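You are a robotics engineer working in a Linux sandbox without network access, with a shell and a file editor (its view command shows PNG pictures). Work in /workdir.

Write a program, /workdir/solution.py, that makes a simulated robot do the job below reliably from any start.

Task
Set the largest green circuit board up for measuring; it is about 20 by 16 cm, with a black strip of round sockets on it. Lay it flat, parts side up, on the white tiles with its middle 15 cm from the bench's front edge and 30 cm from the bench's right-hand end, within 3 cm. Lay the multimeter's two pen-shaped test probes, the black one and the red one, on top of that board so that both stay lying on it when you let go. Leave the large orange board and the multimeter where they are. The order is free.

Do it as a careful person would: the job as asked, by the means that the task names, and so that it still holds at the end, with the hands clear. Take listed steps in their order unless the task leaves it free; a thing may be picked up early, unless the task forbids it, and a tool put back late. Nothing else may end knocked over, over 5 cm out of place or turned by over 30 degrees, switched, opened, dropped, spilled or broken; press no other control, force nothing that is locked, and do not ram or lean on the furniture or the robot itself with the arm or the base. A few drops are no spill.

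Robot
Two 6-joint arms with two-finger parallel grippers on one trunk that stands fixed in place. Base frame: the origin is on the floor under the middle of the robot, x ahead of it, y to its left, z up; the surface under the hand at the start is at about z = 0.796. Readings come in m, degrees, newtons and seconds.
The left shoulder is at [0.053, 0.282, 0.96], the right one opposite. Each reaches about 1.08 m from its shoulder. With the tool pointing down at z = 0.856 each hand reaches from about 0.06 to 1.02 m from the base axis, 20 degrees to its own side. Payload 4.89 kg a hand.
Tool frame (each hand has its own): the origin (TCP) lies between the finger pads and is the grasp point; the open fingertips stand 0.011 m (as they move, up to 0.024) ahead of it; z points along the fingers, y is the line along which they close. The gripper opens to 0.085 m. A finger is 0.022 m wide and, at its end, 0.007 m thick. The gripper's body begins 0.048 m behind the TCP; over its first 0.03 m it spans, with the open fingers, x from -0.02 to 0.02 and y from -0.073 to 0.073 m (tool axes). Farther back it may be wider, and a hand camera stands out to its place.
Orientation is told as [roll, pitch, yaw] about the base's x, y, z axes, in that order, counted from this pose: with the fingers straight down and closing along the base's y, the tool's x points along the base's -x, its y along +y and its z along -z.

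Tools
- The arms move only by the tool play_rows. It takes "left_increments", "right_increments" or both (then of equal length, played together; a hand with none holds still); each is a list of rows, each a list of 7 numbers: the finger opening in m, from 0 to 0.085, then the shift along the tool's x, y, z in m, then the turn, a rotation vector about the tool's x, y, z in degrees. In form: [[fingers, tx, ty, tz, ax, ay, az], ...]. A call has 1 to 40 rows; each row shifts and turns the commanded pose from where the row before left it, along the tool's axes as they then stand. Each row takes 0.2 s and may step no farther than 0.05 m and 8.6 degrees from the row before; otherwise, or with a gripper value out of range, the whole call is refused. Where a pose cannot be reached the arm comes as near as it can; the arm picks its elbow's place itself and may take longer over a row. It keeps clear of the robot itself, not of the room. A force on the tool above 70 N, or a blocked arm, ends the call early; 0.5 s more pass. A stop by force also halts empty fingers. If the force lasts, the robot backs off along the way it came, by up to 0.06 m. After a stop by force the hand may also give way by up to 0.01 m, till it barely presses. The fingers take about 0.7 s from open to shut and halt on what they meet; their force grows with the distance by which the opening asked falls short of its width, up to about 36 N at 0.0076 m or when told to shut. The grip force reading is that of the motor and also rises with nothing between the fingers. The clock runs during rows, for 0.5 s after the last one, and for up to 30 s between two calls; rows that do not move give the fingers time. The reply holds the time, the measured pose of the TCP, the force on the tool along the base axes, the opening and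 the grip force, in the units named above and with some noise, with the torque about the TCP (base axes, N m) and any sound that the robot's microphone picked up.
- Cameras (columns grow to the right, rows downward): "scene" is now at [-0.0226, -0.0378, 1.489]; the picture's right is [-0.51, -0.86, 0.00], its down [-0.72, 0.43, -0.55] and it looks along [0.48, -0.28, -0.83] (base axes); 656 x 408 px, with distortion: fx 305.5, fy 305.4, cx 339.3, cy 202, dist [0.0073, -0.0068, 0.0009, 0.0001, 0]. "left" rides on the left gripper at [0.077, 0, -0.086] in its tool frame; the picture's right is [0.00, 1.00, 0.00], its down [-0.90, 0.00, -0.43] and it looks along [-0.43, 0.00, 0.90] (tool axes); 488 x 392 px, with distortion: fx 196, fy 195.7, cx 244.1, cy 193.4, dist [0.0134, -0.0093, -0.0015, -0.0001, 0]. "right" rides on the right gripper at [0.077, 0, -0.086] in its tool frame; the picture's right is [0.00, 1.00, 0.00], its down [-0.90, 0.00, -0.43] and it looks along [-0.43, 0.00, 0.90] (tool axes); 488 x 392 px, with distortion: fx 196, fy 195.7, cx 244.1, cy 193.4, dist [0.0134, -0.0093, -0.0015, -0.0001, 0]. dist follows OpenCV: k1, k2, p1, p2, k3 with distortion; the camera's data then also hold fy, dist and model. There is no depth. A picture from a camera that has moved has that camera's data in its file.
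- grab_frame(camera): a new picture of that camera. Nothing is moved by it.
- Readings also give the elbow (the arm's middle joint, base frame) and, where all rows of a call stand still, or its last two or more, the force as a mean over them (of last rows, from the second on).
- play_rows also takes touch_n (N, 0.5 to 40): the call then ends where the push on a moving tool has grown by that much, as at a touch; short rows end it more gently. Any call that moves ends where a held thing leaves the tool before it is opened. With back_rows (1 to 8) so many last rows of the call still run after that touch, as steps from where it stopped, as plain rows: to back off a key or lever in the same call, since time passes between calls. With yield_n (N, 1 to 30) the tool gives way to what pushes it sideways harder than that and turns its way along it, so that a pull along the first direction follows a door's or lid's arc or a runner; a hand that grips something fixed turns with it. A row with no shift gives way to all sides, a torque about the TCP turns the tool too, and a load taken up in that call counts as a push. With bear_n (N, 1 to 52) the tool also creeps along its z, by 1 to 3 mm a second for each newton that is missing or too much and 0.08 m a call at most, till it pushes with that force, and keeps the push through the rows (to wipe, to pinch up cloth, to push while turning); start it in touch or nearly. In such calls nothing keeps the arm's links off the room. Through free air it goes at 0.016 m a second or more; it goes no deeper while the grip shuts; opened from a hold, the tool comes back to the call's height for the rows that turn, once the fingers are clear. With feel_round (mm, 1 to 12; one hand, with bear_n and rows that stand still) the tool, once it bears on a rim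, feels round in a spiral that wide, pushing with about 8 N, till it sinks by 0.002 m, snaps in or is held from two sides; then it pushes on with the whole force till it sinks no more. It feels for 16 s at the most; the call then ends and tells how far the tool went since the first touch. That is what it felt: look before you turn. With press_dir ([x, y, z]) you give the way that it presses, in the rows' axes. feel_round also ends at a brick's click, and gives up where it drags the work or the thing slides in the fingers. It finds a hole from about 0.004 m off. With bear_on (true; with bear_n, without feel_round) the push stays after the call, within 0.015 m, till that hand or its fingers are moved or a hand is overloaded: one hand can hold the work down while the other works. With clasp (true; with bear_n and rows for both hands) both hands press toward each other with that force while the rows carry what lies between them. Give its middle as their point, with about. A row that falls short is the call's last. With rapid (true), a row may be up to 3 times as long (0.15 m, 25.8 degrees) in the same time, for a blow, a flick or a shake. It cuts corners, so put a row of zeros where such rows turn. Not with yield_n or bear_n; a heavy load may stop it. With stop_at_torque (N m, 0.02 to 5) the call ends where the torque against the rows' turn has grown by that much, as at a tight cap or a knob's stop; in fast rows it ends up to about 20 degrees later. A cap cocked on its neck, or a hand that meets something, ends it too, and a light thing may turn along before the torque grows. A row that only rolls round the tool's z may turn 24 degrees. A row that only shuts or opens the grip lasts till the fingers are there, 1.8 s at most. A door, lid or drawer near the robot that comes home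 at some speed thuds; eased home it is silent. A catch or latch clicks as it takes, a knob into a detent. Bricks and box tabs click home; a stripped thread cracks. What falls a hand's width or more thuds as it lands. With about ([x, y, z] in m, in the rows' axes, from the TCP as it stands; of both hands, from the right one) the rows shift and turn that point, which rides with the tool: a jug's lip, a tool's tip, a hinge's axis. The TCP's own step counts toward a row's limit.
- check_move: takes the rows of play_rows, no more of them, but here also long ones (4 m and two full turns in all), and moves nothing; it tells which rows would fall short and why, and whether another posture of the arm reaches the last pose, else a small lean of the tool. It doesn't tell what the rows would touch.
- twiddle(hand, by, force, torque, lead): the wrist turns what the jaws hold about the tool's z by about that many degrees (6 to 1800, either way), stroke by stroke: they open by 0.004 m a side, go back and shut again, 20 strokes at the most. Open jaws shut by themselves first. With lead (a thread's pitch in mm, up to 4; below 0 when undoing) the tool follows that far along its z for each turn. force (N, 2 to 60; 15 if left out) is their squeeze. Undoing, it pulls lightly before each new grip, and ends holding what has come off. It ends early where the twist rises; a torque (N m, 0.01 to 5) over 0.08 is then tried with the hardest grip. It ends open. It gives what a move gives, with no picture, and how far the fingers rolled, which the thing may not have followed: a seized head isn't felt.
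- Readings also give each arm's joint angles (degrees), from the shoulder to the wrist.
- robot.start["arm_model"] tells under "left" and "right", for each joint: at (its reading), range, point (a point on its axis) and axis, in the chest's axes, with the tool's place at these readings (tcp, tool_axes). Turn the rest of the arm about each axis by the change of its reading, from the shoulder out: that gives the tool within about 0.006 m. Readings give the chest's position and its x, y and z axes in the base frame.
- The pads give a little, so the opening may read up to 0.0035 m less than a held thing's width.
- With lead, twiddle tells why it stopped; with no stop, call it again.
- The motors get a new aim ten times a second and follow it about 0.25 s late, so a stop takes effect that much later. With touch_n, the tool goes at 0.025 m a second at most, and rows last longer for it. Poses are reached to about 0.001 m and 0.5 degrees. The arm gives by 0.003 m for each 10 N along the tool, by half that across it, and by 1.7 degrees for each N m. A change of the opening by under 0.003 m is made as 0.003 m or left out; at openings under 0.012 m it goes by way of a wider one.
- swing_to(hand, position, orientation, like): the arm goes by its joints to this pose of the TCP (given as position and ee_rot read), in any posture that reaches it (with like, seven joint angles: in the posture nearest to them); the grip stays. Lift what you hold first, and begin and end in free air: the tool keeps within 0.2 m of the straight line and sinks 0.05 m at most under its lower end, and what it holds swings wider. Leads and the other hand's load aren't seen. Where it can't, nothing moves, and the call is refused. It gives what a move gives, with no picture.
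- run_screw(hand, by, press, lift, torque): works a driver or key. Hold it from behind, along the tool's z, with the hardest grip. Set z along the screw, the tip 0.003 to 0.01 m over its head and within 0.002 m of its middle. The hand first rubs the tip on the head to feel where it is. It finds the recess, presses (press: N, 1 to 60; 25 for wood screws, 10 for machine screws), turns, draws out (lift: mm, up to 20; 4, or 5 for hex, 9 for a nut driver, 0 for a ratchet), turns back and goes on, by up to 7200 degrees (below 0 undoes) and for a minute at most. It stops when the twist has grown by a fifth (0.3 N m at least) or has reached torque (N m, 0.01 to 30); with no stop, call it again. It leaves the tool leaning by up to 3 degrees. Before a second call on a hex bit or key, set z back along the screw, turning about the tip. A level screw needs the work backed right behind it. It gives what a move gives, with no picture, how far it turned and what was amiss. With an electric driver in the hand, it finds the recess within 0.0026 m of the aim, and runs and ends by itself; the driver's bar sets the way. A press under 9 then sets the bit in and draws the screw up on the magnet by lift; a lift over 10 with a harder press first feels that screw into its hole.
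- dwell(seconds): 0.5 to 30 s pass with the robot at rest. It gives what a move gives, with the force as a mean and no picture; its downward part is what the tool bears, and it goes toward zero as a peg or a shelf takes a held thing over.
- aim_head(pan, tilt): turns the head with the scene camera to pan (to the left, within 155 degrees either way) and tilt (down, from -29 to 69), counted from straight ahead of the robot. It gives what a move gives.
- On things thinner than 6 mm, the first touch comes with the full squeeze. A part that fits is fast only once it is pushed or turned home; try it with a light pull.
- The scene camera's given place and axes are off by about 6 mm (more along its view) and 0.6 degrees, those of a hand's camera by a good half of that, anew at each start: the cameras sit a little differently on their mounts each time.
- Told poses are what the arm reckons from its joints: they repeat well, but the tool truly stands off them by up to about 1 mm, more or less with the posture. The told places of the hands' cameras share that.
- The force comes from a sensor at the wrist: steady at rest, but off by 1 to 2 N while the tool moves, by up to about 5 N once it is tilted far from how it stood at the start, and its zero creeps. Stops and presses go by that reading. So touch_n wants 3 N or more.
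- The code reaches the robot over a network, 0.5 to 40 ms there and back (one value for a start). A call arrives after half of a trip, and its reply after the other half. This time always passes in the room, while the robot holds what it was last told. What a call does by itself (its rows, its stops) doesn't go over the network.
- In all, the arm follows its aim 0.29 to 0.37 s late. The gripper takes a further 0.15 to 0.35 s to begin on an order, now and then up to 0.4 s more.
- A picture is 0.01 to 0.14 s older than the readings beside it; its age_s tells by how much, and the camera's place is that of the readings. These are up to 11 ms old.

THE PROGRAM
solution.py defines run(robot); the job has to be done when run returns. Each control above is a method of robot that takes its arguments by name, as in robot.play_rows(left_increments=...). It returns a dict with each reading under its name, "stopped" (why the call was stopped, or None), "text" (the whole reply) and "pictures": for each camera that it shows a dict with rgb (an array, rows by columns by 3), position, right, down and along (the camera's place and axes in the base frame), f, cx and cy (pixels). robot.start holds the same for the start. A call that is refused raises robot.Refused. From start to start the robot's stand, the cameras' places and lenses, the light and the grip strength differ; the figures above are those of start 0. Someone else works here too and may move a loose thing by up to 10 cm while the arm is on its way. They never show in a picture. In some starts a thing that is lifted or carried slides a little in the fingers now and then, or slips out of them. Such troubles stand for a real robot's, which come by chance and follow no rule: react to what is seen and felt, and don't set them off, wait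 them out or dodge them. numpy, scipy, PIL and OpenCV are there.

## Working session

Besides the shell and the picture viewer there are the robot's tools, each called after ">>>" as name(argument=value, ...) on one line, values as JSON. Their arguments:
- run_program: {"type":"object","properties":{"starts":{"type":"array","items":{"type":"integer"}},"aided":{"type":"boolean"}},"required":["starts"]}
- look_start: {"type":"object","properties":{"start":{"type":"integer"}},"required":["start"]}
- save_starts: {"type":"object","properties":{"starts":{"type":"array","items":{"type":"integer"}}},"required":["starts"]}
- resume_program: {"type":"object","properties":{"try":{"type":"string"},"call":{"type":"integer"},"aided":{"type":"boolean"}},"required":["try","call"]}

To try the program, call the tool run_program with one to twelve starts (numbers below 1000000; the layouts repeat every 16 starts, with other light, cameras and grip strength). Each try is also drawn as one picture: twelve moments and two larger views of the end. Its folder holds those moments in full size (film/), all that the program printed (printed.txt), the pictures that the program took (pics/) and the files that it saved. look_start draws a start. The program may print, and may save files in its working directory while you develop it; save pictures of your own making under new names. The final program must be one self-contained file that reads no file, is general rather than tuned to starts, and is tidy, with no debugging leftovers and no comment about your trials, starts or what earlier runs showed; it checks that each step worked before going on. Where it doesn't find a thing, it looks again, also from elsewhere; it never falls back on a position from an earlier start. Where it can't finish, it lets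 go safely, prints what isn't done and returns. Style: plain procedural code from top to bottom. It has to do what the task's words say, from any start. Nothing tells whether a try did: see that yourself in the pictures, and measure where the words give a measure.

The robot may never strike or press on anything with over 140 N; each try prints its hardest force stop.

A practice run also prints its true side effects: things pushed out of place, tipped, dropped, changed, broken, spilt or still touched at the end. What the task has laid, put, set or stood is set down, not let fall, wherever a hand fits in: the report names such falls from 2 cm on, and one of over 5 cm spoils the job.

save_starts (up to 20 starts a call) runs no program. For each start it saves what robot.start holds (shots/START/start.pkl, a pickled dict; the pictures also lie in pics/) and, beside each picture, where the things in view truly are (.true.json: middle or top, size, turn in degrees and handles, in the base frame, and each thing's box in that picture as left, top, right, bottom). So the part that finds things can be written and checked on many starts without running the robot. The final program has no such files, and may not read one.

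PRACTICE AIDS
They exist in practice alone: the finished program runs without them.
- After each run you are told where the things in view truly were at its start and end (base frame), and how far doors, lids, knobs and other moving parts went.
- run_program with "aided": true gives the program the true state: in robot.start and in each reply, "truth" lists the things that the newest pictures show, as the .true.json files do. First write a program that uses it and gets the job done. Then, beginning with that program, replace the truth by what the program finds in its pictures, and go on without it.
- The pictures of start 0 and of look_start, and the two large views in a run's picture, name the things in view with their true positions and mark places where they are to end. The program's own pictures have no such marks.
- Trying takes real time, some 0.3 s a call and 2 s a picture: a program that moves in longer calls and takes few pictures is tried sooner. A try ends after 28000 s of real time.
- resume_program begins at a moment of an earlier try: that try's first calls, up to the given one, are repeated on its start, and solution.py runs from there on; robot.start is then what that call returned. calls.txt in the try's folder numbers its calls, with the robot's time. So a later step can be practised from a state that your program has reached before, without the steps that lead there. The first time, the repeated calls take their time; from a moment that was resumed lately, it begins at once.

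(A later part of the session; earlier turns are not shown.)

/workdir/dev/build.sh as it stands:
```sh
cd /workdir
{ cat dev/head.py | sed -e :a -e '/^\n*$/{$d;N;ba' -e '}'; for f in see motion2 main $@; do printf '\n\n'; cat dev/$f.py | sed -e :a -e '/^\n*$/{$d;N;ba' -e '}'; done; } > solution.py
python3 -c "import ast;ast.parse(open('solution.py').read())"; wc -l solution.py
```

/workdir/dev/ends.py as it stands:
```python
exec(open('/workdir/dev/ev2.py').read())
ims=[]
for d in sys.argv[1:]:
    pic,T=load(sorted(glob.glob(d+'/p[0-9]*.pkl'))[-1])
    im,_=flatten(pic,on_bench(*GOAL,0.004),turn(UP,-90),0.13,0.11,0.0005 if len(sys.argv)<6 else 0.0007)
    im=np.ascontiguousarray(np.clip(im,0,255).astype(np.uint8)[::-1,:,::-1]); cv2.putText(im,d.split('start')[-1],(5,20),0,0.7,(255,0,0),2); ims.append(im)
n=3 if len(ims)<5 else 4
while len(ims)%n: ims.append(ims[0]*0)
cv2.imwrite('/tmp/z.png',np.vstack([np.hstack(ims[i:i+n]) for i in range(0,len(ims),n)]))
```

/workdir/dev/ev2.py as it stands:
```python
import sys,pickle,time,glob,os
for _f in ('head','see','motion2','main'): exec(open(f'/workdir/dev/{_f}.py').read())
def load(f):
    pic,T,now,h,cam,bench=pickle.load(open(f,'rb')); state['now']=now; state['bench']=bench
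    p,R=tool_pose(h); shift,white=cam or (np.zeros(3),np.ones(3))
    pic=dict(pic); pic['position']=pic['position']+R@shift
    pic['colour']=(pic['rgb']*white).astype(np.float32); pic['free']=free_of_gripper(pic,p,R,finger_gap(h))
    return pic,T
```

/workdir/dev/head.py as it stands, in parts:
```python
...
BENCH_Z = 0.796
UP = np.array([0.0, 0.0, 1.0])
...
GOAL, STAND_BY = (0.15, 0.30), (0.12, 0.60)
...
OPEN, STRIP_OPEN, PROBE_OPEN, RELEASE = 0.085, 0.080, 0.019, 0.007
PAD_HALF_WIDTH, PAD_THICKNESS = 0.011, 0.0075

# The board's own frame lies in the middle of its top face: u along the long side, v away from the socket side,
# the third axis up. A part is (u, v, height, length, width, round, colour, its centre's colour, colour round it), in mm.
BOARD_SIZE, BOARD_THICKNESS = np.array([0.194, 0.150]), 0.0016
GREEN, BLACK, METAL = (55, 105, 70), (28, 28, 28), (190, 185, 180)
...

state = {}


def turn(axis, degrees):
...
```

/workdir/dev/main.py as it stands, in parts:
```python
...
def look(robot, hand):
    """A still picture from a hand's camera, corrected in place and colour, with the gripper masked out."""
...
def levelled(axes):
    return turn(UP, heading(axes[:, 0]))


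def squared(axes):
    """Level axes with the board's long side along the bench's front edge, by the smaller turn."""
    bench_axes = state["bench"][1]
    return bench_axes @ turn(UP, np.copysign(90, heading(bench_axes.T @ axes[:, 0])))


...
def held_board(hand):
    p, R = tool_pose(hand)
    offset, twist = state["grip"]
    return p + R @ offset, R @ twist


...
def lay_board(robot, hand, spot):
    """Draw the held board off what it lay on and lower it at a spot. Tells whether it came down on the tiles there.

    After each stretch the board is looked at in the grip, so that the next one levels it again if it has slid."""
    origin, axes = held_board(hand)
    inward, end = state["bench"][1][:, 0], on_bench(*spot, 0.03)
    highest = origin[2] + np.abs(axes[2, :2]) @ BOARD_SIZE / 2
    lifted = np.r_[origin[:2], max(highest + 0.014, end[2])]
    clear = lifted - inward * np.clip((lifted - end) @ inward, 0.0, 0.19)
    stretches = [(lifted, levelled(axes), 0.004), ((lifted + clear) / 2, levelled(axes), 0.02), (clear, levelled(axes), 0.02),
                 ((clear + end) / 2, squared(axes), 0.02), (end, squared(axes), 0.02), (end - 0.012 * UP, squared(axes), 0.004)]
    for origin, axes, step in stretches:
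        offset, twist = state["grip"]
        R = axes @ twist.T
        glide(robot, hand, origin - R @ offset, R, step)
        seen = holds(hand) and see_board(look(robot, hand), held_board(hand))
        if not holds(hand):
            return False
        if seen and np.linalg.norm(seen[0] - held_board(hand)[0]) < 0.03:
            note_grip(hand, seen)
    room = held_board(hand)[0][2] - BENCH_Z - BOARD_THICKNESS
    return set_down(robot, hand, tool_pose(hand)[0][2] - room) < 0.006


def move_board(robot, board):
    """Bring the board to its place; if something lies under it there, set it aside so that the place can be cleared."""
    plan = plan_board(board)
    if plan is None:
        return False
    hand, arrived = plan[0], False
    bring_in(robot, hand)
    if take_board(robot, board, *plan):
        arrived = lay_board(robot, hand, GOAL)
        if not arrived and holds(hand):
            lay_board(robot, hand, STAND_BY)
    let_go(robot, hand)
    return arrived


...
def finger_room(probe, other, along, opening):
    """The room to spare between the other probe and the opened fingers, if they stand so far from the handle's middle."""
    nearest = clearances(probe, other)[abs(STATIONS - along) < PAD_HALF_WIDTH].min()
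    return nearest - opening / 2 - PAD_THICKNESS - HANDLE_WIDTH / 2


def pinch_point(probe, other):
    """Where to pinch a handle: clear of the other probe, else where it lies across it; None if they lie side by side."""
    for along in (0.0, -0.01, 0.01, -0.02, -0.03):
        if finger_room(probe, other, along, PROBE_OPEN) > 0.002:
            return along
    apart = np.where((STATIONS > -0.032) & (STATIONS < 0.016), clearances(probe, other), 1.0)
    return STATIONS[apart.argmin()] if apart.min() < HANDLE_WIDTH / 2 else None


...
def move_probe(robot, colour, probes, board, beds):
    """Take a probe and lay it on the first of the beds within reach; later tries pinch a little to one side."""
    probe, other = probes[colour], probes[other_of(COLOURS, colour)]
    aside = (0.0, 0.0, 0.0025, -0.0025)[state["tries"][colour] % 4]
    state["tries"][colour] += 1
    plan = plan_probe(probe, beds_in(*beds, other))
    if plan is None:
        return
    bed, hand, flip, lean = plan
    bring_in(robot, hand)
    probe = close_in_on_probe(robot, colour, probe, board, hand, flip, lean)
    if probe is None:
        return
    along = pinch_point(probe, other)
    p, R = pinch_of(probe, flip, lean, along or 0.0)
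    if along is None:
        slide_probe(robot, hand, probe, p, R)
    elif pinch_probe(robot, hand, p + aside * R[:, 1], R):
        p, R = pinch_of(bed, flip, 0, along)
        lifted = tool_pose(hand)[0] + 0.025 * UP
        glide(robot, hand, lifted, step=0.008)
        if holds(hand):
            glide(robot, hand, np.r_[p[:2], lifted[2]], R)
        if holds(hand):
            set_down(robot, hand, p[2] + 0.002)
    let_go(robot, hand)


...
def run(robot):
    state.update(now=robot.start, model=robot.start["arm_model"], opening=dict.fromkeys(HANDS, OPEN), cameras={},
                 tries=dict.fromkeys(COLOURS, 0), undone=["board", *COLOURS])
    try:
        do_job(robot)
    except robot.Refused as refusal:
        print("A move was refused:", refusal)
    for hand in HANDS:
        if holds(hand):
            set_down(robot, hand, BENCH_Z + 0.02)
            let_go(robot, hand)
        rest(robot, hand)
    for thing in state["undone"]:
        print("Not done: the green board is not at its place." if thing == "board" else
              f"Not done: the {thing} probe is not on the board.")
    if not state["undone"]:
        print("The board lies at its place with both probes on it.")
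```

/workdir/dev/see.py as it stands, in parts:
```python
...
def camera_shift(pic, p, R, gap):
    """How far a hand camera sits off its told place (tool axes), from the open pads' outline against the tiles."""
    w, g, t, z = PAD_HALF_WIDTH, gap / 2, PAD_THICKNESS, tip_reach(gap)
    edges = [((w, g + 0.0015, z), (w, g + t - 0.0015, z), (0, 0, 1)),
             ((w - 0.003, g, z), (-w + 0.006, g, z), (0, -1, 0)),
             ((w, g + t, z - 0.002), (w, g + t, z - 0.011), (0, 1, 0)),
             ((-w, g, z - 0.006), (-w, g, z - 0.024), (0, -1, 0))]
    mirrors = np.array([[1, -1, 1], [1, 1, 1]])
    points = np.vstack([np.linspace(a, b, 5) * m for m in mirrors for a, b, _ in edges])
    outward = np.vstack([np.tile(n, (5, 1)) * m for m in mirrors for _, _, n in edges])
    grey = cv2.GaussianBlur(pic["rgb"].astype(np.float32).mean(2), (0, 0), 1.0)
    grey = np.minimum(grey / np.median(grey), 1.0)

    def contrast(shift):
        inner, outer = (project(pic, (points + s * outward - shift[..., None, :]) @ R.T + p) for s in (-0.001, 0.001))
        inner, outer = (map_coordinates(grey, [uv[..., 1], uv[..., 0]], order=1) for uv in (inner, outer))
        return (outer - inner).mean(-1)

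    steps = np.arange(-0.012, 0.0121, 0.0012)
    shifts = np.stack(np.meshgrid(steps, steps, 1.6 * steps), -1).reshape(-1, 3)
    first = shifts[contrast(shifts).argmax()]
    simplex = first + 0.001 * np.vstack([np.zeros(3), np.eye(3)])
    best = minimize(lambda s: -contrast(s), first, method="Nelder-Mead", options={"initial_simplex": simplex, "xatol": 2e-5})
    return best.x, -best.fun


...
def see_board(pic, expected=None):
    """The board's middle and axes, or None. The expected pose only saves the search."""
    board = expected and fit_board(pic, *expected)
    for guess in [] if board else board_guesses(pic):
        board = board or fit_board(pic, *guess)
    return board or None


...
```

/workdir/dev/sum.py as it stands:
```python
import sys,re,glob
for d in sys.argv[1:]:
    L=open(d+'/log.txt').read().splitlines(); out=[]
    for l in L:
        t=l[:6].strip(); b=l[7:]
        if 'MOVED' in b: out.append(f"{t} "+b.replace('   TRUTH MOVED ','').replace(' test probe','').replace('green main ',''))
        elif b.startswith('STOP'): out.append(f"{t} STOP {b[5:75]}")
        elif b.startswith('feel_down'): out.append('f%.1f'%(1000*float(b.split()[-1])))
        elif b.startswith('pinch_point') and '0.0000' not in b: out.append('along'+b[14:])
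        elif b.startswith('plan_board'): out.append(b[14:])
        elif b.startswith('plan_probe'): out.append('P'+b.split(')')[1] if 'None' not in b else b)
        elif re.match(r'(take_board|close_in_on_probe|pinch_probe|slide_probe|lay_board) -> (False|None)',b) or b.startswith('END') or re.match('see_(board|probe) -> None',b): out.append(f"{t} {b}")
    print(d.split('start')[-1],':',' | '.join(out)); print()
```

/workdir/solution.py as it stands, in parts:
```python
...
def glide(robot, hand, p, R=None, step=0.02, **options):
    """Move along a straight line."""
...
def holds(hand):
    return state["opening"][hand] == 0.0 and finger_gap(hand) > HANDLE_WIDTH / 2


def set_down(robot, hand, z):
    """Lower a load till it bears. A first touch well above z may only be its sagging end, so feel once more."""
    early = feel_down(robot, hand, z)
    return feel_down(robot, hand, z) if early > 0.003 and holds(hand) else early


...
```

>>> run_program(starts=[120,123,125,126,127,128], aided=true)

```text
start 120: the program ran to its end; ended at 238 s after 147 calls; force stops 0; side effects: none; picture: runs/013_start120/film.png
truly, at the start (base frame, m): green main board middle [0.95, 0.03, 0.834], turned -93.0 degrees; tiled bench top [0.838, 0.355, 0.796], turned -90.0 degrees; black test probe middle [0.683, 0.101, 0.802], turned 91.0 degrees; red test probe middle [0.719, 0.086, 0.802], turned 87.0 degrees; black test lead middle [0.688, -0.208, 0.799]; blue test lead middle [0.715, -0.213, 0.799]; multimeter range dial middle [0.813, -0.303, 0.838], turned to 0.0 degrees (shut -120.0, open 80.0); multimeter zero knob middle [0.837, -0.346, 0.838], turned to -60.0 degrees (shut -90.0, open 90.0)
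truly, at the end (base frame, m): green main board middle [0.553, -0.092, 0.805], turned -90.0 degrees; tiled bench top [0.838, 0.355, 0.796], turned -90.0 degrees; black test probe middle [0.564, -0.044, 0.806], turned 110.0 degrees; red test probe middle [0.602, -0.064, 0.805], turned 99.0 degrees; soldering iron cord middle [0.723, 0.552, 0.805]; phone middle [0.578, -0.838, 0.849], turned -31.0 degrees; blue rag middle [0.779, 0.53, 0.81], its own corners [[0.81, 0.592, 0.797], [0.895, 0.474, 0.817], [0.792, 0.505, 0.834], [0.676, 0.636, 0.8]], 27% lying open; black test lead middle [0.682, -0.249, 0.799]; blue test lead middle [0.705, -0.255, 0.799]; multimeter zero knob middle [0.837, -0.346, 0.838], turned to -60.0 degrees (shut -90.0, open 90.0); multimeter range dial middle [0.813, -0.303, 0.838], turned to 0.0 degrees (shut -120.0, open 80.0)
truly, parts that move: multimeter range dial turns from -120 (shut) to 80 (open) degrees: 0 at the start, 0 to 0 on the way, 0 at the end; multimeter zero knob turns from -90 (shut) to 90 (open) degrees: -60 at the start, -60 to -60 on the way, -60 at the end; desoldering pump plunger slides from 0 (shut) to 85 (open) mm: -0 at the start, -0 to -0 on the way, -0 at the end; red long-nose pliers handle turns from 0 (shut) to 18 (open) degrees: 18 at the start, 18 to 18 on the way, 18 at the end; multimeter needle turns from -3 (shut) to 96 (open) degrees: -0 at the start, -0 to -0 on the way, -0 at the end; round remote key slides from 0 (shut) to 1 (open) mm: -0 at the start, -0 to -0 on the way, -0 at the end; blue remote key slides from 0 (shut) to 1 (open) mm: -0 at the start, -0 to -0 on the way, -0 at the end; yellow remote key slides from 0 (shut) to 1 (open) mm: -0 at the start, -0 to -0 on the way, -0 at the end
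The board lies at its place with both probes on it.

start 123: the program ran to its end; ended at 207 s after 128 calls; force stops 0; side effects: none; picture: runs/013_start123/film.png
truly, at the start (base frame, m): green main board middle [0.95, 0.03, 0.834], turned -93.0 degrees; tiled bench top [0.838, 0.355, 0.796], turned -90.0 degrees; black test probe middle [0.683, 0.101, 0.802], turned 91.0 degrees; red test probe middle [0.719, 0.086, 0.802], turned 87.0 degrees; black test lead middle [0.688, -0.208, 0.799]; blue test lead middle [0.715, -0.213, 0.799]; multimeter range dial middle [0.813, -0.303, 0.838], turned to 0.0 degrees (shut -120.0, open 80.0); multimeter zero knob middle [0.837, -0.346, 0.838], turned to -60.0 degrees (shut -90.0, open 90.0); green multimeter middle [0.851, -0.32, 0.819], turned -96.0 degrees; solder spool middle [0.921, -0.146, 0.822], turned -65.0 degrees; desoldering pump plunger middle [0.939, -0.261, 0.817], slid to -0.0 (shut 0.0, open 0.085); cream power strip middle [0.859, 0.403, 0.813], turned -147.0 degrees
truly, at the end (base frame, m): green main board middle [0.55, -0.095, 0.805], turned -90.0 degrees; black test probe middle [0.56, -0.05, 0.806], turned 112.0 degrees; red test probe middle [0.6, -0.067, 0.805], turned 97.0 degrees; soldering iron cord middle [0.723, 0.552, 0.805]; phone middle [0.578, -0.838, 0.849], turned -31.0 degrees; black test lead middle [0.679, -0.263, 0.801]; blue rag middle [0.779, 0.53, 0.81], its own corners [[0.81, 0.592, 0.797], [0.895, 0.474, 0.817], [0.792, 0.505, 0.834], [0.676, 0.636, 0.8]], 27% lying open; blue test lead middle [0.702, -0.269, 0.799]; multimeter zero knob middle [0.837, -0.346, 0.838], turned to -60.0 degrees (shut -90.0, open 90.0); multimeter range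 dial middle [0.813, -0.303, 0.838], turned to 0.0 degrees (shut -120.0, open 80.0)
truly, parts that move: multimeter range dial turns from -120 (shut) to 80 (open) degrees: 0 at the start, 0 to 0 on the way, 0 at the end; multimeter zero knob turns from -90 (shut) to 90 (open) degrees: -60 at the start, -60 to -60 on the way, -60 at the end; desoldering pump plunger slides from 0 (shut) to 85 (open) mm: -0 at the start, -0 to -0 on the way, -0 at the end; round remote key slides from 0 (shut) to 1 (open) mm: -0 at the start, -0 to -0 on the way, -0 at the end; red long-nose pliers handle turns from 0 (shut) to 18 (open) degrees: 18 at the start, 18 to 18 on the way, 18 at the end; blue remote key slides from 0 (shut) to 1 (open) mm: -0 at the start, -0 to -0 on the way, -0 at the end; yellow remote key slides from 0 (shut) to 1 (open) mm: -0 at the start, -0 to -0 on the way, -0 at the end; green remote key slides from 0 (shut) to 1 (open) mm: -0 at the start, -0 to -0 on the way, -0 at the end
The board lies at its place with both probes on it.

start 125: the program ran to its end; ended at 403 s after 250 calls; force stops 0; side effects: none; picture: runs/013_start125/film.png
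truly, at the start (base frame, m): green main board middle [0.95, 0.03, 0.834], turned -93.0 degrees; tiled bench top [0.838, 0.355, 0.796], turned -90.0 degrees; black test probe middle [0.683, 0.101, 0.802], turned 91.0 degrees; red test probe middle [0.719, 0.086, 0.802], turned 87.0 degrees; black test lead middle [0.688, -0.208, 0.799]; blue test lead middle [0.715, -0.213, 0.799]; soldering iron cord middle [0.723, 0.552, 0.805]; blue rag middle [0.779, 0.53, 0.81], its own corners [[0.81, 0.592, 0.797], [0.895, 0.474, 0.817], [0.792, 0.505, 0.834], [0.676, 0.636, 0.8]], 27% lying open; cream power strip middle [0.859, 0.403, 0.813], turned -147.0 degrees; multimeter range dial middle [0.813, -0.303, 0.838], turned to 0.0 degrees (shut -120.0, open 80.0); soldering iron plug middle [0.912, 0.433, 0.823], turned -147.0 degrees; multimeter zero knob middle [0.837, -0.346, 0.838], turned to -60.0 degrees (shut -90.0, open 90.0)
truly, at the end (base frame, m): green main board middle [0.555, -0.092, 0.805], turned -90.0 degrees; tiled bench top [0.838, 0.355, 0.796], turned -90.0 degrees; black test probe middle [0.568, -0.047, 0.805], turned 113.0 degrees; red test probe middle [0.606, -0.066, 0.805], turned 97.0 degrees; soldering iron cord middle [0.723, 0.552, 0.805]; phone middle [0.578, -0.838, 0.849], turned -31.0 degrees; blue rag middle [0.779, 0.53, 0.81], its own corners [[0.81, 0.592, 0.797], [0.895, 0.474, 0.817], [0.792, 0.505, 0.834], [0.676, 0.636, 0.8]], 27% lying open; black test lead middle [0.681, -0.252, 0.801]; blue test lead middle [0.705, -0.258, 0.799]; multimeter zero knob middle [0.837, -0.346, 0.838], turned to -60.0 degrees (shut -90.0, open 90.0); multimeter range dial middle [0.813, -0.303, 0.838], turned to 0.0 degrees (shut -120.0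, open 80.0)
truly, parts that move: multimeter range dial turns from -120 (shut) to 80 (open) degrees: 0 at the start, 0 to 0 on the way, 0 at the end; multimeter zero knob turns from -90 (shut) to 90 (open) degrees: -60 at the start, -60 to -60 on the way, -60 at the end; desoldering pump plunger slides from 0 (shut) to 85 (open) mm: -0 at the start, -0 to -0 on the way, -0 at the end; red long-nose pliers handle turns from 0 (shut) to 18 (open) degrees: 18 at the start, 18 to 18 on the way, 18 at the end; round remote key slides from 0 (shut) to 1 (open) mm: -0 at the start, -0 to -0 on the way, -0 at the end; blue remote key slides from 0 (shut) to 1 (open) mm: -0 at the start, -0 to -0 on the way, -0 at the end; yellow remote key slides from 0 (shut) to 1 (open) mm: -0 at the start, -0 to -0 on the way, -0 at the end; green remote key slides from 0 (shut) to 1 (open) mm: -0 at the start, -0 to -0 on the way, -0 at the end
The board lies at its place with both probes on it.

start 126: the program ran to its end; ended at 170 s after 107 calls; force stops 0; side effects: none; picture: runs/013_start126/film.png
truly, at the start (base frame, m): green main board middle [0.95, 0.03, 0.834], turned -93.0 degrees; tiled bench top [0.838, 0.355, 0.796], turned -90.0 degrees; black test probe middle [0.683, 0.101, 0.802], turned 91.0 degrees; red test probe middle [0.719, 0.086, 0.802], turned 87.0 degrees; black test lead middle [0.688, -0.208, 0.799]; blue test lead middle [0.715, -0.213, 0.799]; multimeter range dial middle [0.813, -0.303, 0.838], turned to 0.0 degrees (shut -120.0, open 80.0); multimeter zero knob middle [0.837, -0.346, 0.838], turned to -60.0 degrees (shut -90.0, open 90.0); green multimeter middle [0.851, -0.32, 0.819], turned -96.0 degrees; soldering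 iron cord middle [0.723, 0.552, 0.805]; solder spool middle [0.921, -0.146, 0.822], turned -65.0 degrees; blue rag middle [0.779, 0.53, 0.81], its own corners [[0.81, 0.592, 0.797], [0.895, 0.474, 0.817], [0.792, 0.505, 0.834], [0.676, 0.636, 0.8]], 27% lying open; cream power strip middle [0.859, 0.403, 0.813], turned -147.0 degrees; desoldering pump plunger middle [0.939, -0.261, 0.817], slid to -0.0 (shut 0.0, open 0.085)
truly, at the end (base frame, m): green main board middle [0.548, -0.088, 0.805], turned -90.0 degrees; black test probe middle [0.557, -0.041, 0.805], turned 112.0 degrees; red test probe middle [0.597, -0.058, 0.805], turned 98.0 degrees; soldering iron cord middle [0.723, 0.552, 0.805]; phone middle [0.578, -0.838, 0.849], turned -31.0 degrees; black test lead middle [0.678, -0.259, 0.8]; blue rag middle [0.779, 0.53, 0.81], its own corners [[0.81, 0.592, 0.797], [0.895, 0.474, 0.817], [0.792, 0.505, 0.834], [0.676, 0.636, 0.8]], 27% lying open; blue test lead middle [0.702, -0.265, 0.799]; multimeter zero knob middle [0.837, -0.346, 0.838], turned to -60.0 degrees (shut -90.0, open 90.0); multimeter range dial middle [0.813, -0.303, 0.838], turned to 0.0 degrees (shut -120.0, open 80.0)
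truly, parts that move: multimeter range dial turns from -120 (shut) to 80 (open) degrees: 0 at the start, 0 to 0 on the way, 0 at the end; multimeter zero knob turns from -90 (shut) to 90 (open) degrees: -60 at the start, -60 to -60 on the way, -60 at the end; desoldering pump plunger slides from 0 (shut) to 85 (open) mm: -0 at the start, -0 to -0 on the way, -0 at the end; round remote key slides from 0 (shut) to 1 (open) mm: -0 at the start, -0 to -0 on the way, -0 at the end; red long-nose pliers handle turns from 0 (shut) to 18 (open) degrees: 18 at the start, 18 to 18 on the way, 18 at the end; blue remote key slides from 0 (shut) to 1 (open) mm: -0 at the start, -0 to -0 on the way, -0 at the end; yellow remote key slides from 0 (shut) to 1 (open) mm: -0 at the start, -0 to -0 on the way, -0 at the end; green remote key slides from 0 (shut) to 1 (open) mm: -0 at the start, -0 to -0 on the way, -0 at the end
The board lies at its place with both probes on it.

start 127: the program ran to its end; ended at 376 s after 248 calls; force stops 0; side effects: none; picture: runs/013_start127/film.png
truly, at the start (base frame, m): green main board middle [0.95, 0.03, 0.834], turned -93.0 degrees; tiled bench top [0.838, 0.355, 0.796], turned -90.0 degrees; black test probe middle [0.683, 0.101, 0.802], turned 91.0 degrees; red test probe middle [0.719, 0.086, 0.802], turned 87.0 degrees; black test lead middle [0.688, -0.208, 0.799]; blue test lead middle [0.715, -0.213, 0.799]; cream power strip middle [0.859, 0.403, 0.813], turned -147.0 degrees; multimeter range dial middle [0.813, -0.303, 0.838], turned to 0.0 degrees (shut -120.0, open 80.0); soldering iron cord middle [0.723, 0.552, 0.805]; blue rag middle [0.779, 0.53, 0.81], its own corners [[0.81, 0.592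, 0.797], [0.895, 0.474, 0.817], [0.792, 0.505, 0.834], [0.676, 0.636, 0.8]], 27% lying open; soldering iron plug middle [0.912, 0.433, 0.823], turned -147.0 degrees; multimeter zero knob middle [0.837, -0.346, 0.838], turned to -60.0 degrees (shut -90.0, open 90.0); green multimeter middle [0.851, -0.32, 0.819], turned -96.0 degrees
truly, at the end (base frame, m): green main board middle [0.556, -0.087, 0.805], turned -89.0 degrees; tiled bench top [0.838, 0.355, 0.796], turned -90.0 degrees; black test probe middle [0.609, -0.057, 0.805], turned 99.0 degrees; red test probe middle [0.561, -0.039, 0.805], turned 115.0 degrees; soldering iron cord middle [0.723, 0.552, 0.805]; phone middle [0.578, -0.838, 0.849], turned -31.0 degrees; blue rag middle [0.779, 0.53, 0.81], its own corners [[0.81, 0.592, 0.797], [0.895, 0.474, 0.817], [0.792, 0.505, 0.834], [0.676, 0.636, 0.8]], 27% lying open; black test lead middle [0.682, -0.255, 0.8]; blue test lead middle [0.696, -0.246, 0.8]; multimeter zero knob middle [0.837, -0.346, 0.838], turned to -60.0 degrees (shut -90.0, open 90.0); multimeter range dial middle [0.813, -0.303, 0.838], turned to 0.0 degrees (shut -120.0, open 80.0)
truly, parts that move: multimeter range dial turns from -120 (shut) to 80 (open) degrees: 0 at the start, 0 to 0 on the way, 0 at the end; multimeter zero knob turns from -90 (shut) to 90 (open) degrees: -60 at the start, -60 to -60 on the way, -60 at the end; desoldering pump plunger slides from 0 (shut) to 85 (open) mm: -0 at the start, -0 to -0 on the way, -0 at the end; round remote key slides from 0 (shut) to 1 (open) mm: -0 at the start, -0 to -0 on the way, -0 at the end; red long-nose pliers handle turns from 0 (shut) to 18 (open) degrees: 18 at the start, 18 to 18 on the way, 18 at the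 end; blue remote key slides from 0 (shut) to 1 (open) mm: -0 at the start, -0 to -0 on the way, -0 at the end; yellow remote key slides from 0 (shut) to 1 (open) mm: -0 at the start, -0 to -0 on the way, -0 at the end; green remote key slides from 0 (shut) to 1 (open) mm: -0 at the start, -0 to -0 on the way, -0 at the end
The board lies at its place with both probes on it.

start 128: the program ran to its end; ended at 211 s after 134 calls; force stops 0; side effects: none; picture: runs/013_start128/film.png
truly, at the start (base frame, m): green main board middle [0.95, -0.02, 0.834], turned -93.0 degrees; tiled bench top [0.838, 0.305, 0.796], turned -90.0 degrees; black test probe middle [0.683, 0.051, 0.802], turned 91.0 degrees; red test probe middle [0.719, 0.036, 0.802], turned 87.0 degrees; black test lead middle [0.688, -0.258, 0.799]; blue test lead middle [0.715, -0.263, 0.799]; multimeter range dial middle [0.813, -0.353, 0.838], turned to 0.0 degrees (shut -120.0, open 80.0); multimeter zero knob middle [0.838, -0.396, 0.838], turned to -60.0 degrees (shut -90.0, open 90.0); cream power strip middle [0.859, 0.353, 0.813], turned -147.0 degrees; green multimeter middle [0.851, -0.37, 0.819], turned -96.0 degrees; blue rag middle [0.779, 0.48, 0.81], its own corners [[0.81, 0.542, 0.797], [0.894, 0.424, 0.817], [0.792, 0.455, 0.834], [0.675, 0.586, 0.8]], 27% lying open; soldering iron cord middle [0.723, 0.503, 0.805]; soldering iron plug middle [0.912, 0.384, 0.823], turned -147.0 degrees; desoldering pump plunger middle [0.939, -0.311, 0.817], slid to -0.0 (shut 0.0, open 0.085); solder spool middle [0.921, -0.195, 0.822], turned -65.0 degrees
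truly, at the end (base frame, m): green main board middle [0.543, -0.142, 0.805], turned -90.0 degrees; tiled bench top [0.838, 0.305, 0.796], turned -90.0 degrees; black test probe middle [0.552, -0.095, 0.806], turned 114.0 degrees; red test probe middle [0.592, -0.113, 0.805], turned 98.0 degrees; soldering iron cord middle [0.723, 0.503, 0.805]; black test lead middle [0.677, -0.295, 0.799]; blue test lead middle [0.702, -0.314, 0.799]; blue rag middle [0.779, 0.48, 0.81], its own corners [[0.81, 0.542, 0.797], [0.894, 0.424, 0.817], [0.792, 0.455, 0.834], [0.675, 0.586, 0.8]], 27% lying open; multimeter range dial middle [0.813, -0.353, 0.838], turned to 0.0 degrees (shut -120.0, open 80.0); multimeter zero knob middle [0.838, -0.396, 0.838], turned to -60.0 degrees (shut -90.0, open 90.0); phone middle [0.578, -0.888, 0.849], turned -31.0 degrees; blackened glass fuse middle [0.755, 0.699, 0.799], turned -91.0 degrees; green multimeter middle [0.851, -0.37, 0.819], turned -96.0 degrees; clear glass fuse middle [0.777, 0.704, 0.799], turned -83.0 degrees
truly, parts that move: multimeter range dial turns from -120 (shut) to 80 (open) degrees: 0 at the start, 0 to 0 on the way, 0 at the end; multimeter zero knob turns from -90 (shut) to 90 (open) degrees: -60 at the start, -60 to -60 on the way, -60 at the end; desoldering pump plunger slides from 0 (shut) to 85 (open) mm: -0 at the start, -0 to -0 on the way, -0 at the end; red long-nose pliers handle turns from 0 (shut) to 18 (open) degrees: 18 at the start, 18 to 18 on the way, 18 at the end; round remote key slides from 0 (shut) to 1 (open) mm: -0 at the start, -0 to -0 on the way, -0 at the end; blue remote key slides from 0 (shut) to 1 (open) mm: -0 at the start, -0 to -0 on the way, -0 at the end; yellow remote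 key slides from 0 (shut) to 1 (open) mm: -0 at the start, -0 to -0 on the way, -0 at the end; green remote key slides from 0 (shut) to 1 (open) mm: -0 at the start, -0 to -0 on the way, -0 at the end
The board lies at its place with both probes on it.
```

```bash
cd /workdir; python3 dev/sum.py runs/013_*; python3 dev/ends.py runs/013_*
```

```text
120 : 0.0 END scenario inway 120 | P,left,0,0 | f0.3 | f-0.4 | 57.5 END of prelude | 60.8 black [0.599, -0.004, 0.802] yaw 115.0 tilt 2 | P,left,0,0 | f0.3 | f-0.4 | 115.7 black [0.662, 0.089, 0.802] yaw 90.0 tilt 2 | (left,90,30) | f0.1 | f0.9 | 162.3 board [0.553, -0.092, 0.805] yaw -90.0 tilt 0 | P,left,0,0 | f0.4 | f0.5 | 197.4 black [0.562, -0.045, 0.805] yaw 113.0 tilt 1 | P,left,0,0 | f0.4 | f0.6 | 231.0 red [0.602, -0.064, 0.805] yaw 99.0 tilt 17 | 238.4 END [] tries {'black': 2, 'red': 1}

123 : 0.0 END scenario tilted 123 | (left,90,30) | f1.0 | f-7.4 | 59.7 END of prelude | 63.1 board [0.829, 0.031, 0.824] yaw -93.0 tilt 11 | (left,90,30) | f1.5 | f0.2 | 131.0 board [0.55, -0.095, 0.805] yaw -90.0 tilt 0 | P,left,0,0 | f0.3 | f2.2 | 165.9 black [0.56, -0.05, 0.806] yaw 112.0 tilt 3 | P,left,0,0 | f0.3 | f1.6 | 199.8 red [0.6, -0.067, 0.805] yaw 97.0 tilt 2 | 207.3 END [] tries {'black': 1, 'red': 1}

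125 : 0.0 END scenario under 125 | P,left,0,0 | f0.3 | f-0.7 | 56.9 END of prelude | 60.2 black [0.589, -0.027, 0.802] yaw 100.0 tilt 2 | (left,90,30) | f0.7 | f6.7 | f6.7 | 118.5 lay_board -> False | f1.4 | 147.8 board [0.52, 0.209, 0.805] yaw -89.0 tilt 0 | 147.8 see_board -> None | P,left,0,0 | f0.6 | f0.1 | 188.6 black [0.66, 0.084, 0.802] yaw 90.0 tilt 2 | 188.6 see_board -> None | (left,90,30) | f1.2 | 211.8 STOP stopped in row 7 (left hand): the held thing left the tool; the comman | 214.6 see_board -> None | 214.6 lay_board -> False | 223.1 see_board -> None | (left,90,30) | 237.6 board [0.555, 0.275, 0.805] yaw -90.0 tilt 0 | 237.6 take_board -> False | 246.1 see_board -> None | 254.2 see_board -> None | (left,-90,30) | f2.4 | 284.0 see_board -> None | 288.1 see_board -> None | 292.2 see_board -> None | 298.1 see_board -> None | 304.1 see_board -> None | 308.6 see_board -> None | f0.5 | 328.3 board [0.555, -0.092, 0.805] yaw -90.0 tilt 0 | P,left,0,0 | f0.4 | f1.1 | 362.0 black [0.568, -0.048, 0.805] yaw 112.0 tilt 8 | P,left,0,0 | f0.5 | f0.5 | 394.9 red [0.606, -0.066, 0.805] yaw 97.0 tilt 18 | 402.7 END [] tries {'black': 2, 'red': 1}

126 : 0.0 END scenario offset 126 | (left,90,30) | 29.0 take_board -> False | (left,90,30) | f0.9 | f0.9 | 82.0 board [0.548, -0.088, 0.805] yaw -90.0 tilt 0 | P,left,0,0 | 87.9 close_in_on_probe -> None | P,left,0,0 | f0.8 | f1.4 | 128.6 black [0.557, -0.041, 0.805] yaw 113.0 tilt 4 | P,left,0,0 | f0.9 | f2.1 | 162.4 red [0.597, -0.058, 0.805] yaw 98.0 tilt 10 | 169.9 END [] tries {'black': 2, 'red': 1}

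127 : 0.0 END scenario edge 127 | (left,90,30) | f1.2 | f-0.4 | 69.8 board [0.558, -0.087, 0.805] yaw -90.0 tilt 0 | 69.8 see_board -> None | P,left,0,0 | f0.3 | f2.6 | P,left,0,0 | 107.8 black [0.631, 0.012, 0.803] yaw 75.0 tilt 1 | f0.3 | f8.1 | f7.8 | 135.0 END of prelude | 138.3 black [0.627, 0.009, 0.803] yaw 76.0 tilt 7 | 138.3 red [0.647, 0.041, 0.806] yaw 124.0 tilt 7 | 156.2 see_board -> None | along -0.0200 | P,left,0,0 | f8.3 | 180.3 pinch_probe -> False | 180.3 STOP stopped in row 3 (left hand): the held thing left the tool; the comman | along -0.0200 | P,left,0,0 | f8.3 | 202.9 pinch_probe -> False | 202.9 STOP stopped in row 3 (left hand): the held thing left the tool; the comman | along -0.0200 | P,left,0,0 | along -0.0200 | f0.4 | f1.9 | 243.6 red [0.562, -0.039, 0.805] yaw 113.0 tilt 25 | P,left,0,0 | f8.1 | 259.2 pinch_probe -> False | 259.2 STOP stopped in row 3 (left hand): the held thing left the tool; the comman | 266.5 black [0.631, 0.008, 0.803] yaw 76.0 tilt 1 | P,left,0,0 | f8.1 | 282.6 pinch_probe -> False | 282.6 STOP stopped in row 3 (left hand): the held thing left the tool; the comman | P,left,0,0 | f7.8 | 305.8 pinch_probe -> False | P,left,0,0 | f8.1 | 327.5 pinch_probe -> False | 327.5 STOP stopped in row 3 (left hand): the held thing left the tool; the comman | P,left,0,0 | f3.3 | f4.8 | f4.7 | 368.6 black [0.609, -0.057, 0.805] yaw 99.0 tilt 54 | 376.2 END [] tries {'black': 7, 'red': 1}

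128 : 0.0 END scenario cross 128 | P,left,0,0 | f0.5 | f8.7 | f8.7 | 57.9 END of prelude | 61.2 black [0.702, 0.032, 0.805] yaw 115.0 tilt 37 | along -0.0248 | along -0.0248 | (left,90,30) | f0.9 | f0.8 | 128.1 board [0.543, -0.142, 0.805] yaw -90.0 tilt 0 | along -0.0248 | along -0.0248 | P,left,0,0 | along -0.0248 | f7.6 | f8.8 | f4.0 | 170.2 black [0.55, -0.095, 0.806] yaw 114.0 tilt 39 | 170.2 red [0.715, 0.036, 0.802] yaw 88.0 tilt 18 | P,left,0,0 | f0.5 | f2.2 | 203.3 red [0.592, -0.113, 0.805] yaw 98.0 tilt 18 | 210.7 END [] tries {'black': 1, 'red': 1}
```

View /tmp/z.png

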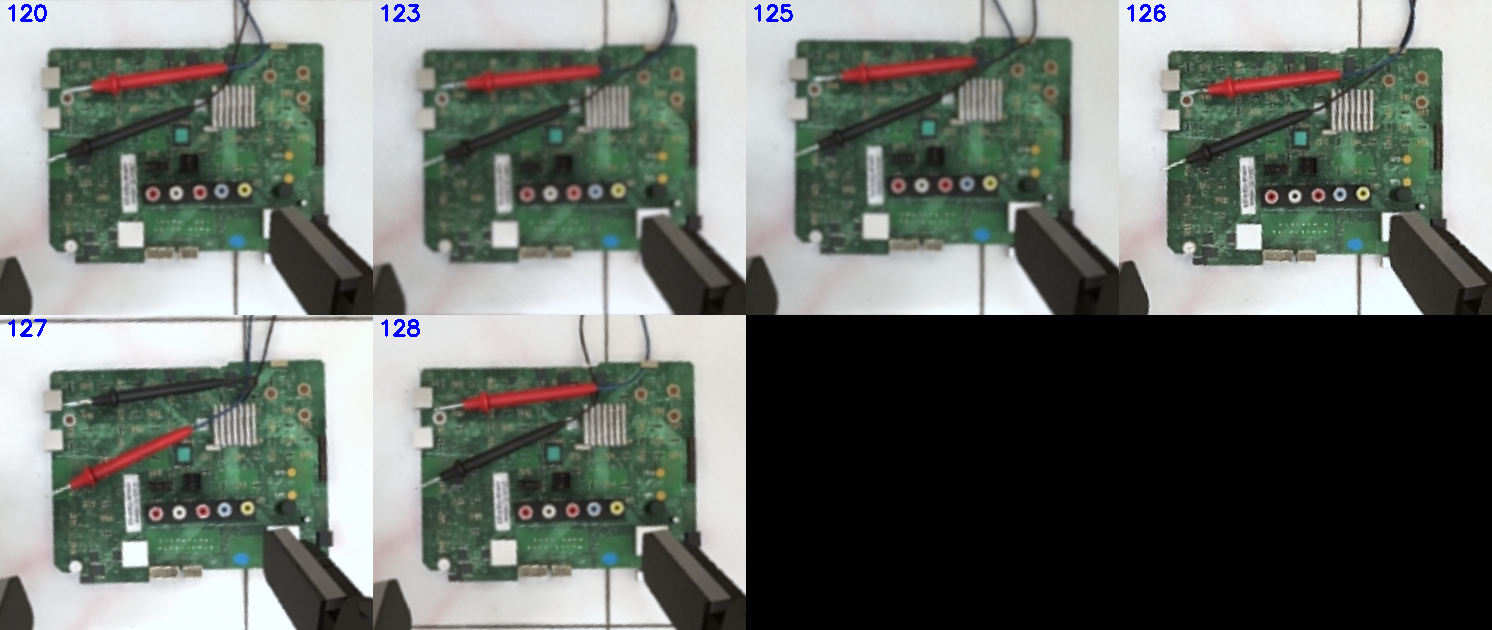

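```bash
cd /workdir; awk '$1>140 && $1<330' runs/013_start125/log.txt | cut -c1-210 | grep -v fits | grep -v see_probe; cat dev/mont.py
```

```text
 141.9 move_board -> False
 147.8    TRUTH MOVED green main board [0.52, 0.209, 0.805] yaw -89.0 tilt 0
 147.8 pic p27 left at [0.6805 0.069  1.0466] gap 0.0851
 147.8 see_board -> None
 155.1 pic p28 left at [ 0.4902 -0.0623  0.9354] gap 0.0851
 155.1 see_board -> ([0.5217 0.2118 0.7951],yaw-89.7/t1.2)
 155.1 survey -> (([0.5217 0.2118 0.7951],yaw-89.7/t1.2),{black:([ 0.5956 -0.0358  0.8015],99.2448),red:([0.7217 0.0759 0.8015],86.9088)})
 155.1 pinch_point -> 0.0000
 155.1 pinch_point -> 0.0000
 155.1 plan_probe -> (([0.6601 0.0777 0.8015],90.0000),left,0,0)
 162.1 pic p29 left at [ 0.5958 -0.0352  0.8953] gap 0.0188
 164.7 pic p30 left at [ 0.5911 -0.0332  0.8497] gap 0.0188
 164.7 close_in_on_probe -> ([ 0.5909 -0.0331  0.8015],99.1594)
 164.7 pinch_point -> 0.0000
 170.6 feel_down -> 0.0006
 172.9 set_fingers -> 0.0087
 172.9 pinch_probe -> True
 180.9 feel_down -> 0.0001
 182.1 set_fingers -> 0.0152
 188.6    TRUTH MOVED black test probe [0.66, 0.084, 0.802] yaw 90.0 tilt 2
 188.6 pic p31 left at [0.6802 0.0683 1.0463] gap 0.0851
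 188.6 see_board -> None
 196.2 pic p32 left at [ 0.4901 -0.0612  0.9358] gap 0.0851
 196.2 see_board -> ([0.5218 0.2115 0.7955],yaw-89.5/t0.9)
 196.2 survey -> (([0.5218 0.2115 0.7955],yaw-89.5/t0.9),{black:([0.6652 0.0742 0.8015],90.3643),red:([0.7218 0.0759 0.8015],86.8857)})
 196.2 pinch_point -> 0.0000
 196.2 pinch_point -> 0.0000
 196.2 plan_board -> (left,90,30)
 200.4 pic p33 left at [0.455  0.2021 0.8773] gap 0.0851
 200.4 see_board -> ([0.5211 0.2078 0.798 ],yaw-89.6/t0.7)
 202.7 pic p34 left at [0.4946 0.2008 0.8394] gap 0.0851
 202.7 see_board -> ([0.5207 0.2079 0.7978],yaw-89.6/t0.7)
 206.7 set_fingers -> 0.0800
 209.2 feel_down -> 0.0012
 211.8 set_fingers -> 0.0760
 211.8 take_board -> True
 211.8 STOP stopped in row 7 (left hand): the held thing left the tool; the commanded pose is now the measured one
 214.6 pic p35 left at [0.494  0.2013 0.8409] gap 0.0
 214.6 see_board -> None
 214.6 lay_board -> False
 219.0 move_board -> False
 223.1 pic p36 left at [0.6801 0.0674 1.0463] gap 0.0847
 223.1 see_board -> None
 230.9 pic p37 left at [ 0.4906 -0.0626  0.9353] gap 0.0847
 230.9 see_board -> ([0.5202 0.2117 0.7948],yaw-89.6/t0.9)
 230.9 survey -> (([0.5202 0.2117 0.7948],yaw-89.6/t0.9),{black:([0.6653 0.0742 0.8015],90.4003),red:([0.7219 0.0758 0.8015],86.8555)})
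 230.9 pinch_point -> 0.0000
 230.9 pinch_point -> 0.0000
 230.9 plan_board -> (left,90,30)
 235.3 pic p38 left at [0.4541 0.2033 0.8761] gap 0.0847
 235.3 see_board -> ([0.5197 0.2075 0.7977],yaw-89.6/t0.8)
 237.6    TRUTH MOVED green main board [0.555, 0.275, 0.805] yaw -90.0 tilt 0
 237.6 pic p39 left at [0.4939 0.2003 0.8386] gap 0.0847
 237.6 see_board -> ([0.5556 0.2741 0.7978],yaw-89.6/t0.8)
 237.6 take_board -> False
 242.0 move_board -> False
 246.1 pic p40 left at [0.6805 0.0684 1.0457] gap 0.0847
 246.1 see_board -> None
 254.2 pic p41 left at [ 0.4901 -0.0628  0.9361] gap 0.0847
 254.2 see_board -> None
 259.6 pic p42 left at [0.5796 0.0683 0.9555] gap 0.0847
 259.6 see_board -> ([0.5555 0.2762 0.7953],yaw-89.6/t1.1)
 259.6 survey -> (([0.5555 0.2762 0.7953],yaw-89.6/t1.1),{black:([0.6654 0.0741 0.8015],90.3171),red:([0.722  0.0758 0.8015],86.8600)})
 259.6 pinch_point -> 0.0000
 259.6 pinch_point -> 0.0000
 259.6 plan_board -> (left,-90,30)
 269.2 pic p43 left at [0.5702 0.2703 0.8778] gap 0.0847
 269.2 see_board -> ([0.5499 0.2739 0.7976],yaw-89.8/t0.5)
 271.8 pic p44 left at [0.5234 0.2681 0.8392] gap 0.0847
 271.8 see_board -> ([0.5503 0.274  0.7966],yaw-89.6/t1.2)
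 275.9 set_fingers -> 0.0800
 278.0 feel_down -> 0.0024
 280.8 set_fingers -> 0.0760
 280.8 take_board -> True
 284.0    TRUTH held green main board [0.554, 0.275, 0.835] yaw -90.0 tilt 1
 284.0 pic p45 left at [0.5245 0.2675 0.8475] gap 0.076
 284.0 see_board -> None
 288.1 pic p46 left at [0.525  0.2682 0.8466] gap 0.076
 288.1 see_board -> None
 292.2 pic p47 left at [0.5249 0.2675 0.847 ] gap 0.076
 292.2 see_board -> None
 298.1    TRUTH held green main board [0.556, 0.092, 0.834] yaw -90.0 tilt 1
 298.1 pic p48 left at [0.5259 0.0844 0.8463] gap 0.076
 298.1 see_board -> None
 304.1    TRUTH held green main board [0.553, -0.091, 0.835] yaw -90.0 tilt 1
 304.1 pic p49 left at [ 0.5234 -0.0984  0.8468] gap 0.076
 304.1 see_board -> None
 308.6    TRUTH held green main board [0.555, -0.092, 0.823] yaw -91.0 tilt 1
 308.6 pic p50 left at [ 0.5252 -0.0999  0.8352] gap 0.076
 308.6 see_board -> None
 314.8 feel_down -> 0.0005
 314.8 lay_board -> True
 316.0 set_fingers -> 0.0851
 318.0 move_board -> True
 328.3    TRUTH MOVED green main board [0.555, -0.092, 0.805] yaw -90.0 tilt 0
 328.3 pic p51 left at [ 0.4898 -0.0629  0.9362] gap 0.0851
 328.3 see_board -> ([ 0.5563 -0.0926  0.7975],yaw-90.6/t0.7)
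 328.3 survey -> (([ 0.5563 -0.0926  0.7975],yaw-90.6/t0.7),{black:([0.6632 0.0756 0.8015],88.3718),red:([0.7218 0.0782 0.8015],84.8059)})
 328.3 pinch_point -> 0.0000
 328.3 pinch_point -> 0.0000
 328.3 plan_probe -> (([ 0.5686 -0.0546  0.8029],112.3710),left,0,0)
import cv2,numpy as np,pickle,sys
d=sys.argv[1]; names=sys.argv[2:]
ims=[np.ascontiguousarray(pickle.load(open(f'{d}/{n}.pkl','rb'))[0]['rgb'][:,:,::-1]) for n in names]
ims=[cv2.resize(i,(488,392)) if i.shape[:2]!=(392,488) else i for i in ims]
for i,n in zip(ims,names): cv2.putText(i,n,(5,380),0,0.7,(0,255,255),2)
while len(ims)%3: ims.append(ims[0]*0)
cv2.imwrite('/tmp/z.png',np.vstack([np.hstack(ims[i:i+3]) for i in range(0,len(ims),3)]))
```

```bash
cd /workdir; python3 - <<'E'
def sub(f,a,b):
    s=open(f).read(); assert s.count(a)==1,(f,a,s.count(a)); open(f,'w').write(s.replace(a,b))
sub('dev/main.py','''def pinch_point(probe, other):
    """Where to pinch a handle: clear of the other probe, else where it lies across it; None if they lie side by side."""
    for along in (0.0, -0.01, 0.01, -0.02, -0.03):
''','''def pinch_point(probe, other, wanted=0.0):
    """Where to pinch a handle: clear of the other probe, else where it lies across it; None if side by side."""
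    for along in sorted((0.0, -0.01, 0.012, -0.02, -0.03), key=lambda along: abs(along - wanted)):
''')
sub('dev/main.py','''later tries pinch a little to one side."""''','''each new attempt pinches at another spot."""''')
sub('dev/main.py','''    aside = (0.0, 0.0, 0.0025, -0.0025)[state["tries"][colour] % 4]
''','''    wanted, aside = PINCH_SPOTS[state["tries"][colour] % len(PINCH_SPOTS)]
''')
sub('dev/main.py','    along = pinch_point(probe, other)\n','    along = pinch_point(probe, other, wanted)\n')
sub('dev/head.py','''
state = {}
''','''# Where the fingers come down on a handle, one attempt after another: toward the needle and to the side (m).
PINCH_SPOTS = [(0.0, 0.0), (0.0, 0.0), (0.012, 0.0025), (-0.02, -0.0025), (0.012, -0.0025), (-0.02, 0.0025)]

state = {}
''')
E
sh dev/build.sh; awk 'length>120 {print FILENAME":"FNR": "length}' dev/head.py dev/see.py dev/motion2.py dev/main.py | tr '\n' ' '; awk 'length>120' solution.py; python3 -m pyflakes solution.py
```

```text
899 solution.py
dev/head.py:31: 121 dev/see.py:76: 125 dev/see.py:93: 124 dev/see.py:139: 124 dev/main.py:157: 126 dev/main.py:158: 128 dev/main.py:214: 122 # the third axis up. A part is (u, v, height, length, width, round, colour, its centre's colour, colour round it), in mm.
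    best = minimize(lambda s: -contrast(s), first, method="Nelder-Mead", options={"initial_simplex": simplex, "xatol": 2e-5})
    """The bench's front right corner and its axes (inward, leftward). Only edges at the top's height agree in all views."""
        green = ((image[..., 1] > 1.12 * image[..., 0]) & (image[..., 1] > 1.05 * image[..., 2]) & valid).astype(np.float32)
    stretches = [(lifted, levelled(axes), 0.004), ((lifted + clear) / 2, levelled(axes), 0.02), (clear, levelled(axes), 0.02),
                 ((clear + end) / 2, squared(axes), 0.02), (end, squared(axes), 0.02), (end - 0.012 * UP, squared(axes), 0.004)]
    """The room to spare between the other probe and the opened fingers, if they stand so far from the handle's middle."""
python3.13: No module named pyflakes
```

```bash
cd /workdir; python3 - <<'E'
def sub(f,a,b):
    s=open(f).read(); assert s.count(a)==1,(f,a,s.count(a)); open(f,'w').write(s.replace(a,b))
sub('dev/head.py','''# The board's own frame lies in the middle of its top face: u along the long side, v away from the socket side,
# the third axis up. A part is (u, v, height, length, width, round, colour, its centre's colour, colour round it), in mm.
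''','''# The board's own frame lies in the middle of its top face: u along the long side, v away from the socket side, then up.
# A part is (u, v, height, length, width, round, colour, its centre's colour, the colour round it), in mm.
''')
sub('dev/see.py','''    best = minimize(lambda s: -contrast(s), first, method="Nelder-Mead", options={"initial_simplex": simplex, "xatol": 2e-5})
''','''    options = {"initial_simplex": first + 0.001 * np.vstack([np.zeros(3), np.eye(3)]), "xatol": 2e-5}
    best = minimize(lambda shift: -contrast(shift), first, method="Nelder-Mead", options=options)
''')
sub('dev/see.py','''    simplex = first + 0.001 * np.vstack([np.zeros(3), np.eye(3)])
''','')
sub('dev/see.py','''"""The bench's front right corner and its axes (inward, leftward). Only edges at the top's height agree in all views."""''',
 '''"""The bench's front right corner and axes (inward, leftward). Only edges at the top's height agree across views."""''')
sub('dev/see.py','''        green = ((image[..., 1] > 1.12 * image[..., 0]) & (image[..., 1] > 1.05 * image[..., 2]) & valid).astype(np.float32)
''','''        green = (image[..., 1] > 1.12 * image[..., 0]) & (image[..., 1] > 1.05 * image[..., 2])
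        green = (green & valid).astype(np.float32)
''')
sub('dev/main.py','''    stretches = [(lifted, levelled(axes), 0.004), ((lifted + clear) / 2, levelled(axes), 0.02), (clear, levelled(axes), 0.02),
                 ((clear + end) / 2, squared(axes), 0.02), (end, squared(axes), 0.02), (end - 0.012 * UP, squared(axes), 0.004)]
''','''    level, square = levelled(axes), squared(axes)
    stretches = [(lifted, level, 0.004), ((lifted + clear) / 2, level, 0.02), (clear, level, 0.02),
                 ((clear + end) / 2, square, 0.02), (end, square, 0.02), (end - 0.012 * UP, square, 0.004)]
''')
sub('dev/main.py','''        glide(robot, hand, origin - R @ offset, R, step)
        seen = holds(hand) and see_board(look(robot, hand), held_board(hand))
        if not holds(hand):
            return False
''','''        moved = glide(robot, hand, origin - R @ offset, R, step)
        pic = look(robot, hand)
        if not (moved and holds(hand)):
            return False
        seen = see_board(pic, held_board(hand))
''')
sub('dev/main.py','''        if not arrived and holds(hand):
            lay_board(robot, hand, STAND_BY)
''','''        lies = arrived or (holds(hand) and lay_board(robot, hand, STAND_BY))
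        if not lies and holds(hand):
            set_down(robot, hand, ANY_SURFACE)
''')
sub('dev/main.py','set_down(robot, hand, BENCH_Z + 0.02)','set_down(robot, hand, ANY_SURFACE)')
sub('dev/head.py','''PAD_HALF_WIDTH, PAD_THICKNESS = 0.011, 0.0075
''','''PAD_HALF_WIDTH, PAD_THICKNESS = 0.011, 0.0075
ANY_SURFACE = BENCH_Z + 0.02  # with the TCP this low, a load has met the bench or whatever lies on it
''')
sub('dev/main.py','''"""The room to spare between the other probe and the opened fingers, if they stand so far from the handle's middle."""''',
 '''"""The room to spare between the other probe and open fingers that stand so far from the handle's middle."""''')
E
sh dev/build.sh; awk 'length>120' solution.py; grep -n "truth\|pickle\|open(\|LOG" solution.py
python3 - <<'E'
import ast,re
s=open('/workdir/solution.py').read(); t=ast.parse(s)
names=[n.name for n in t.body if isinstance(n,ast.FunctionDef)]
for n in t.body:
    if isinstance(n,ast.Assign):
        names+=[x.id for x in ast.walk(n.targets[0]) if isinstance(x,ast.Name)]
print([n for n in names if len(re.findall(r'\b'+n+r'\b',s))<2])
E
```

```text
904 solution.py
['run']
```

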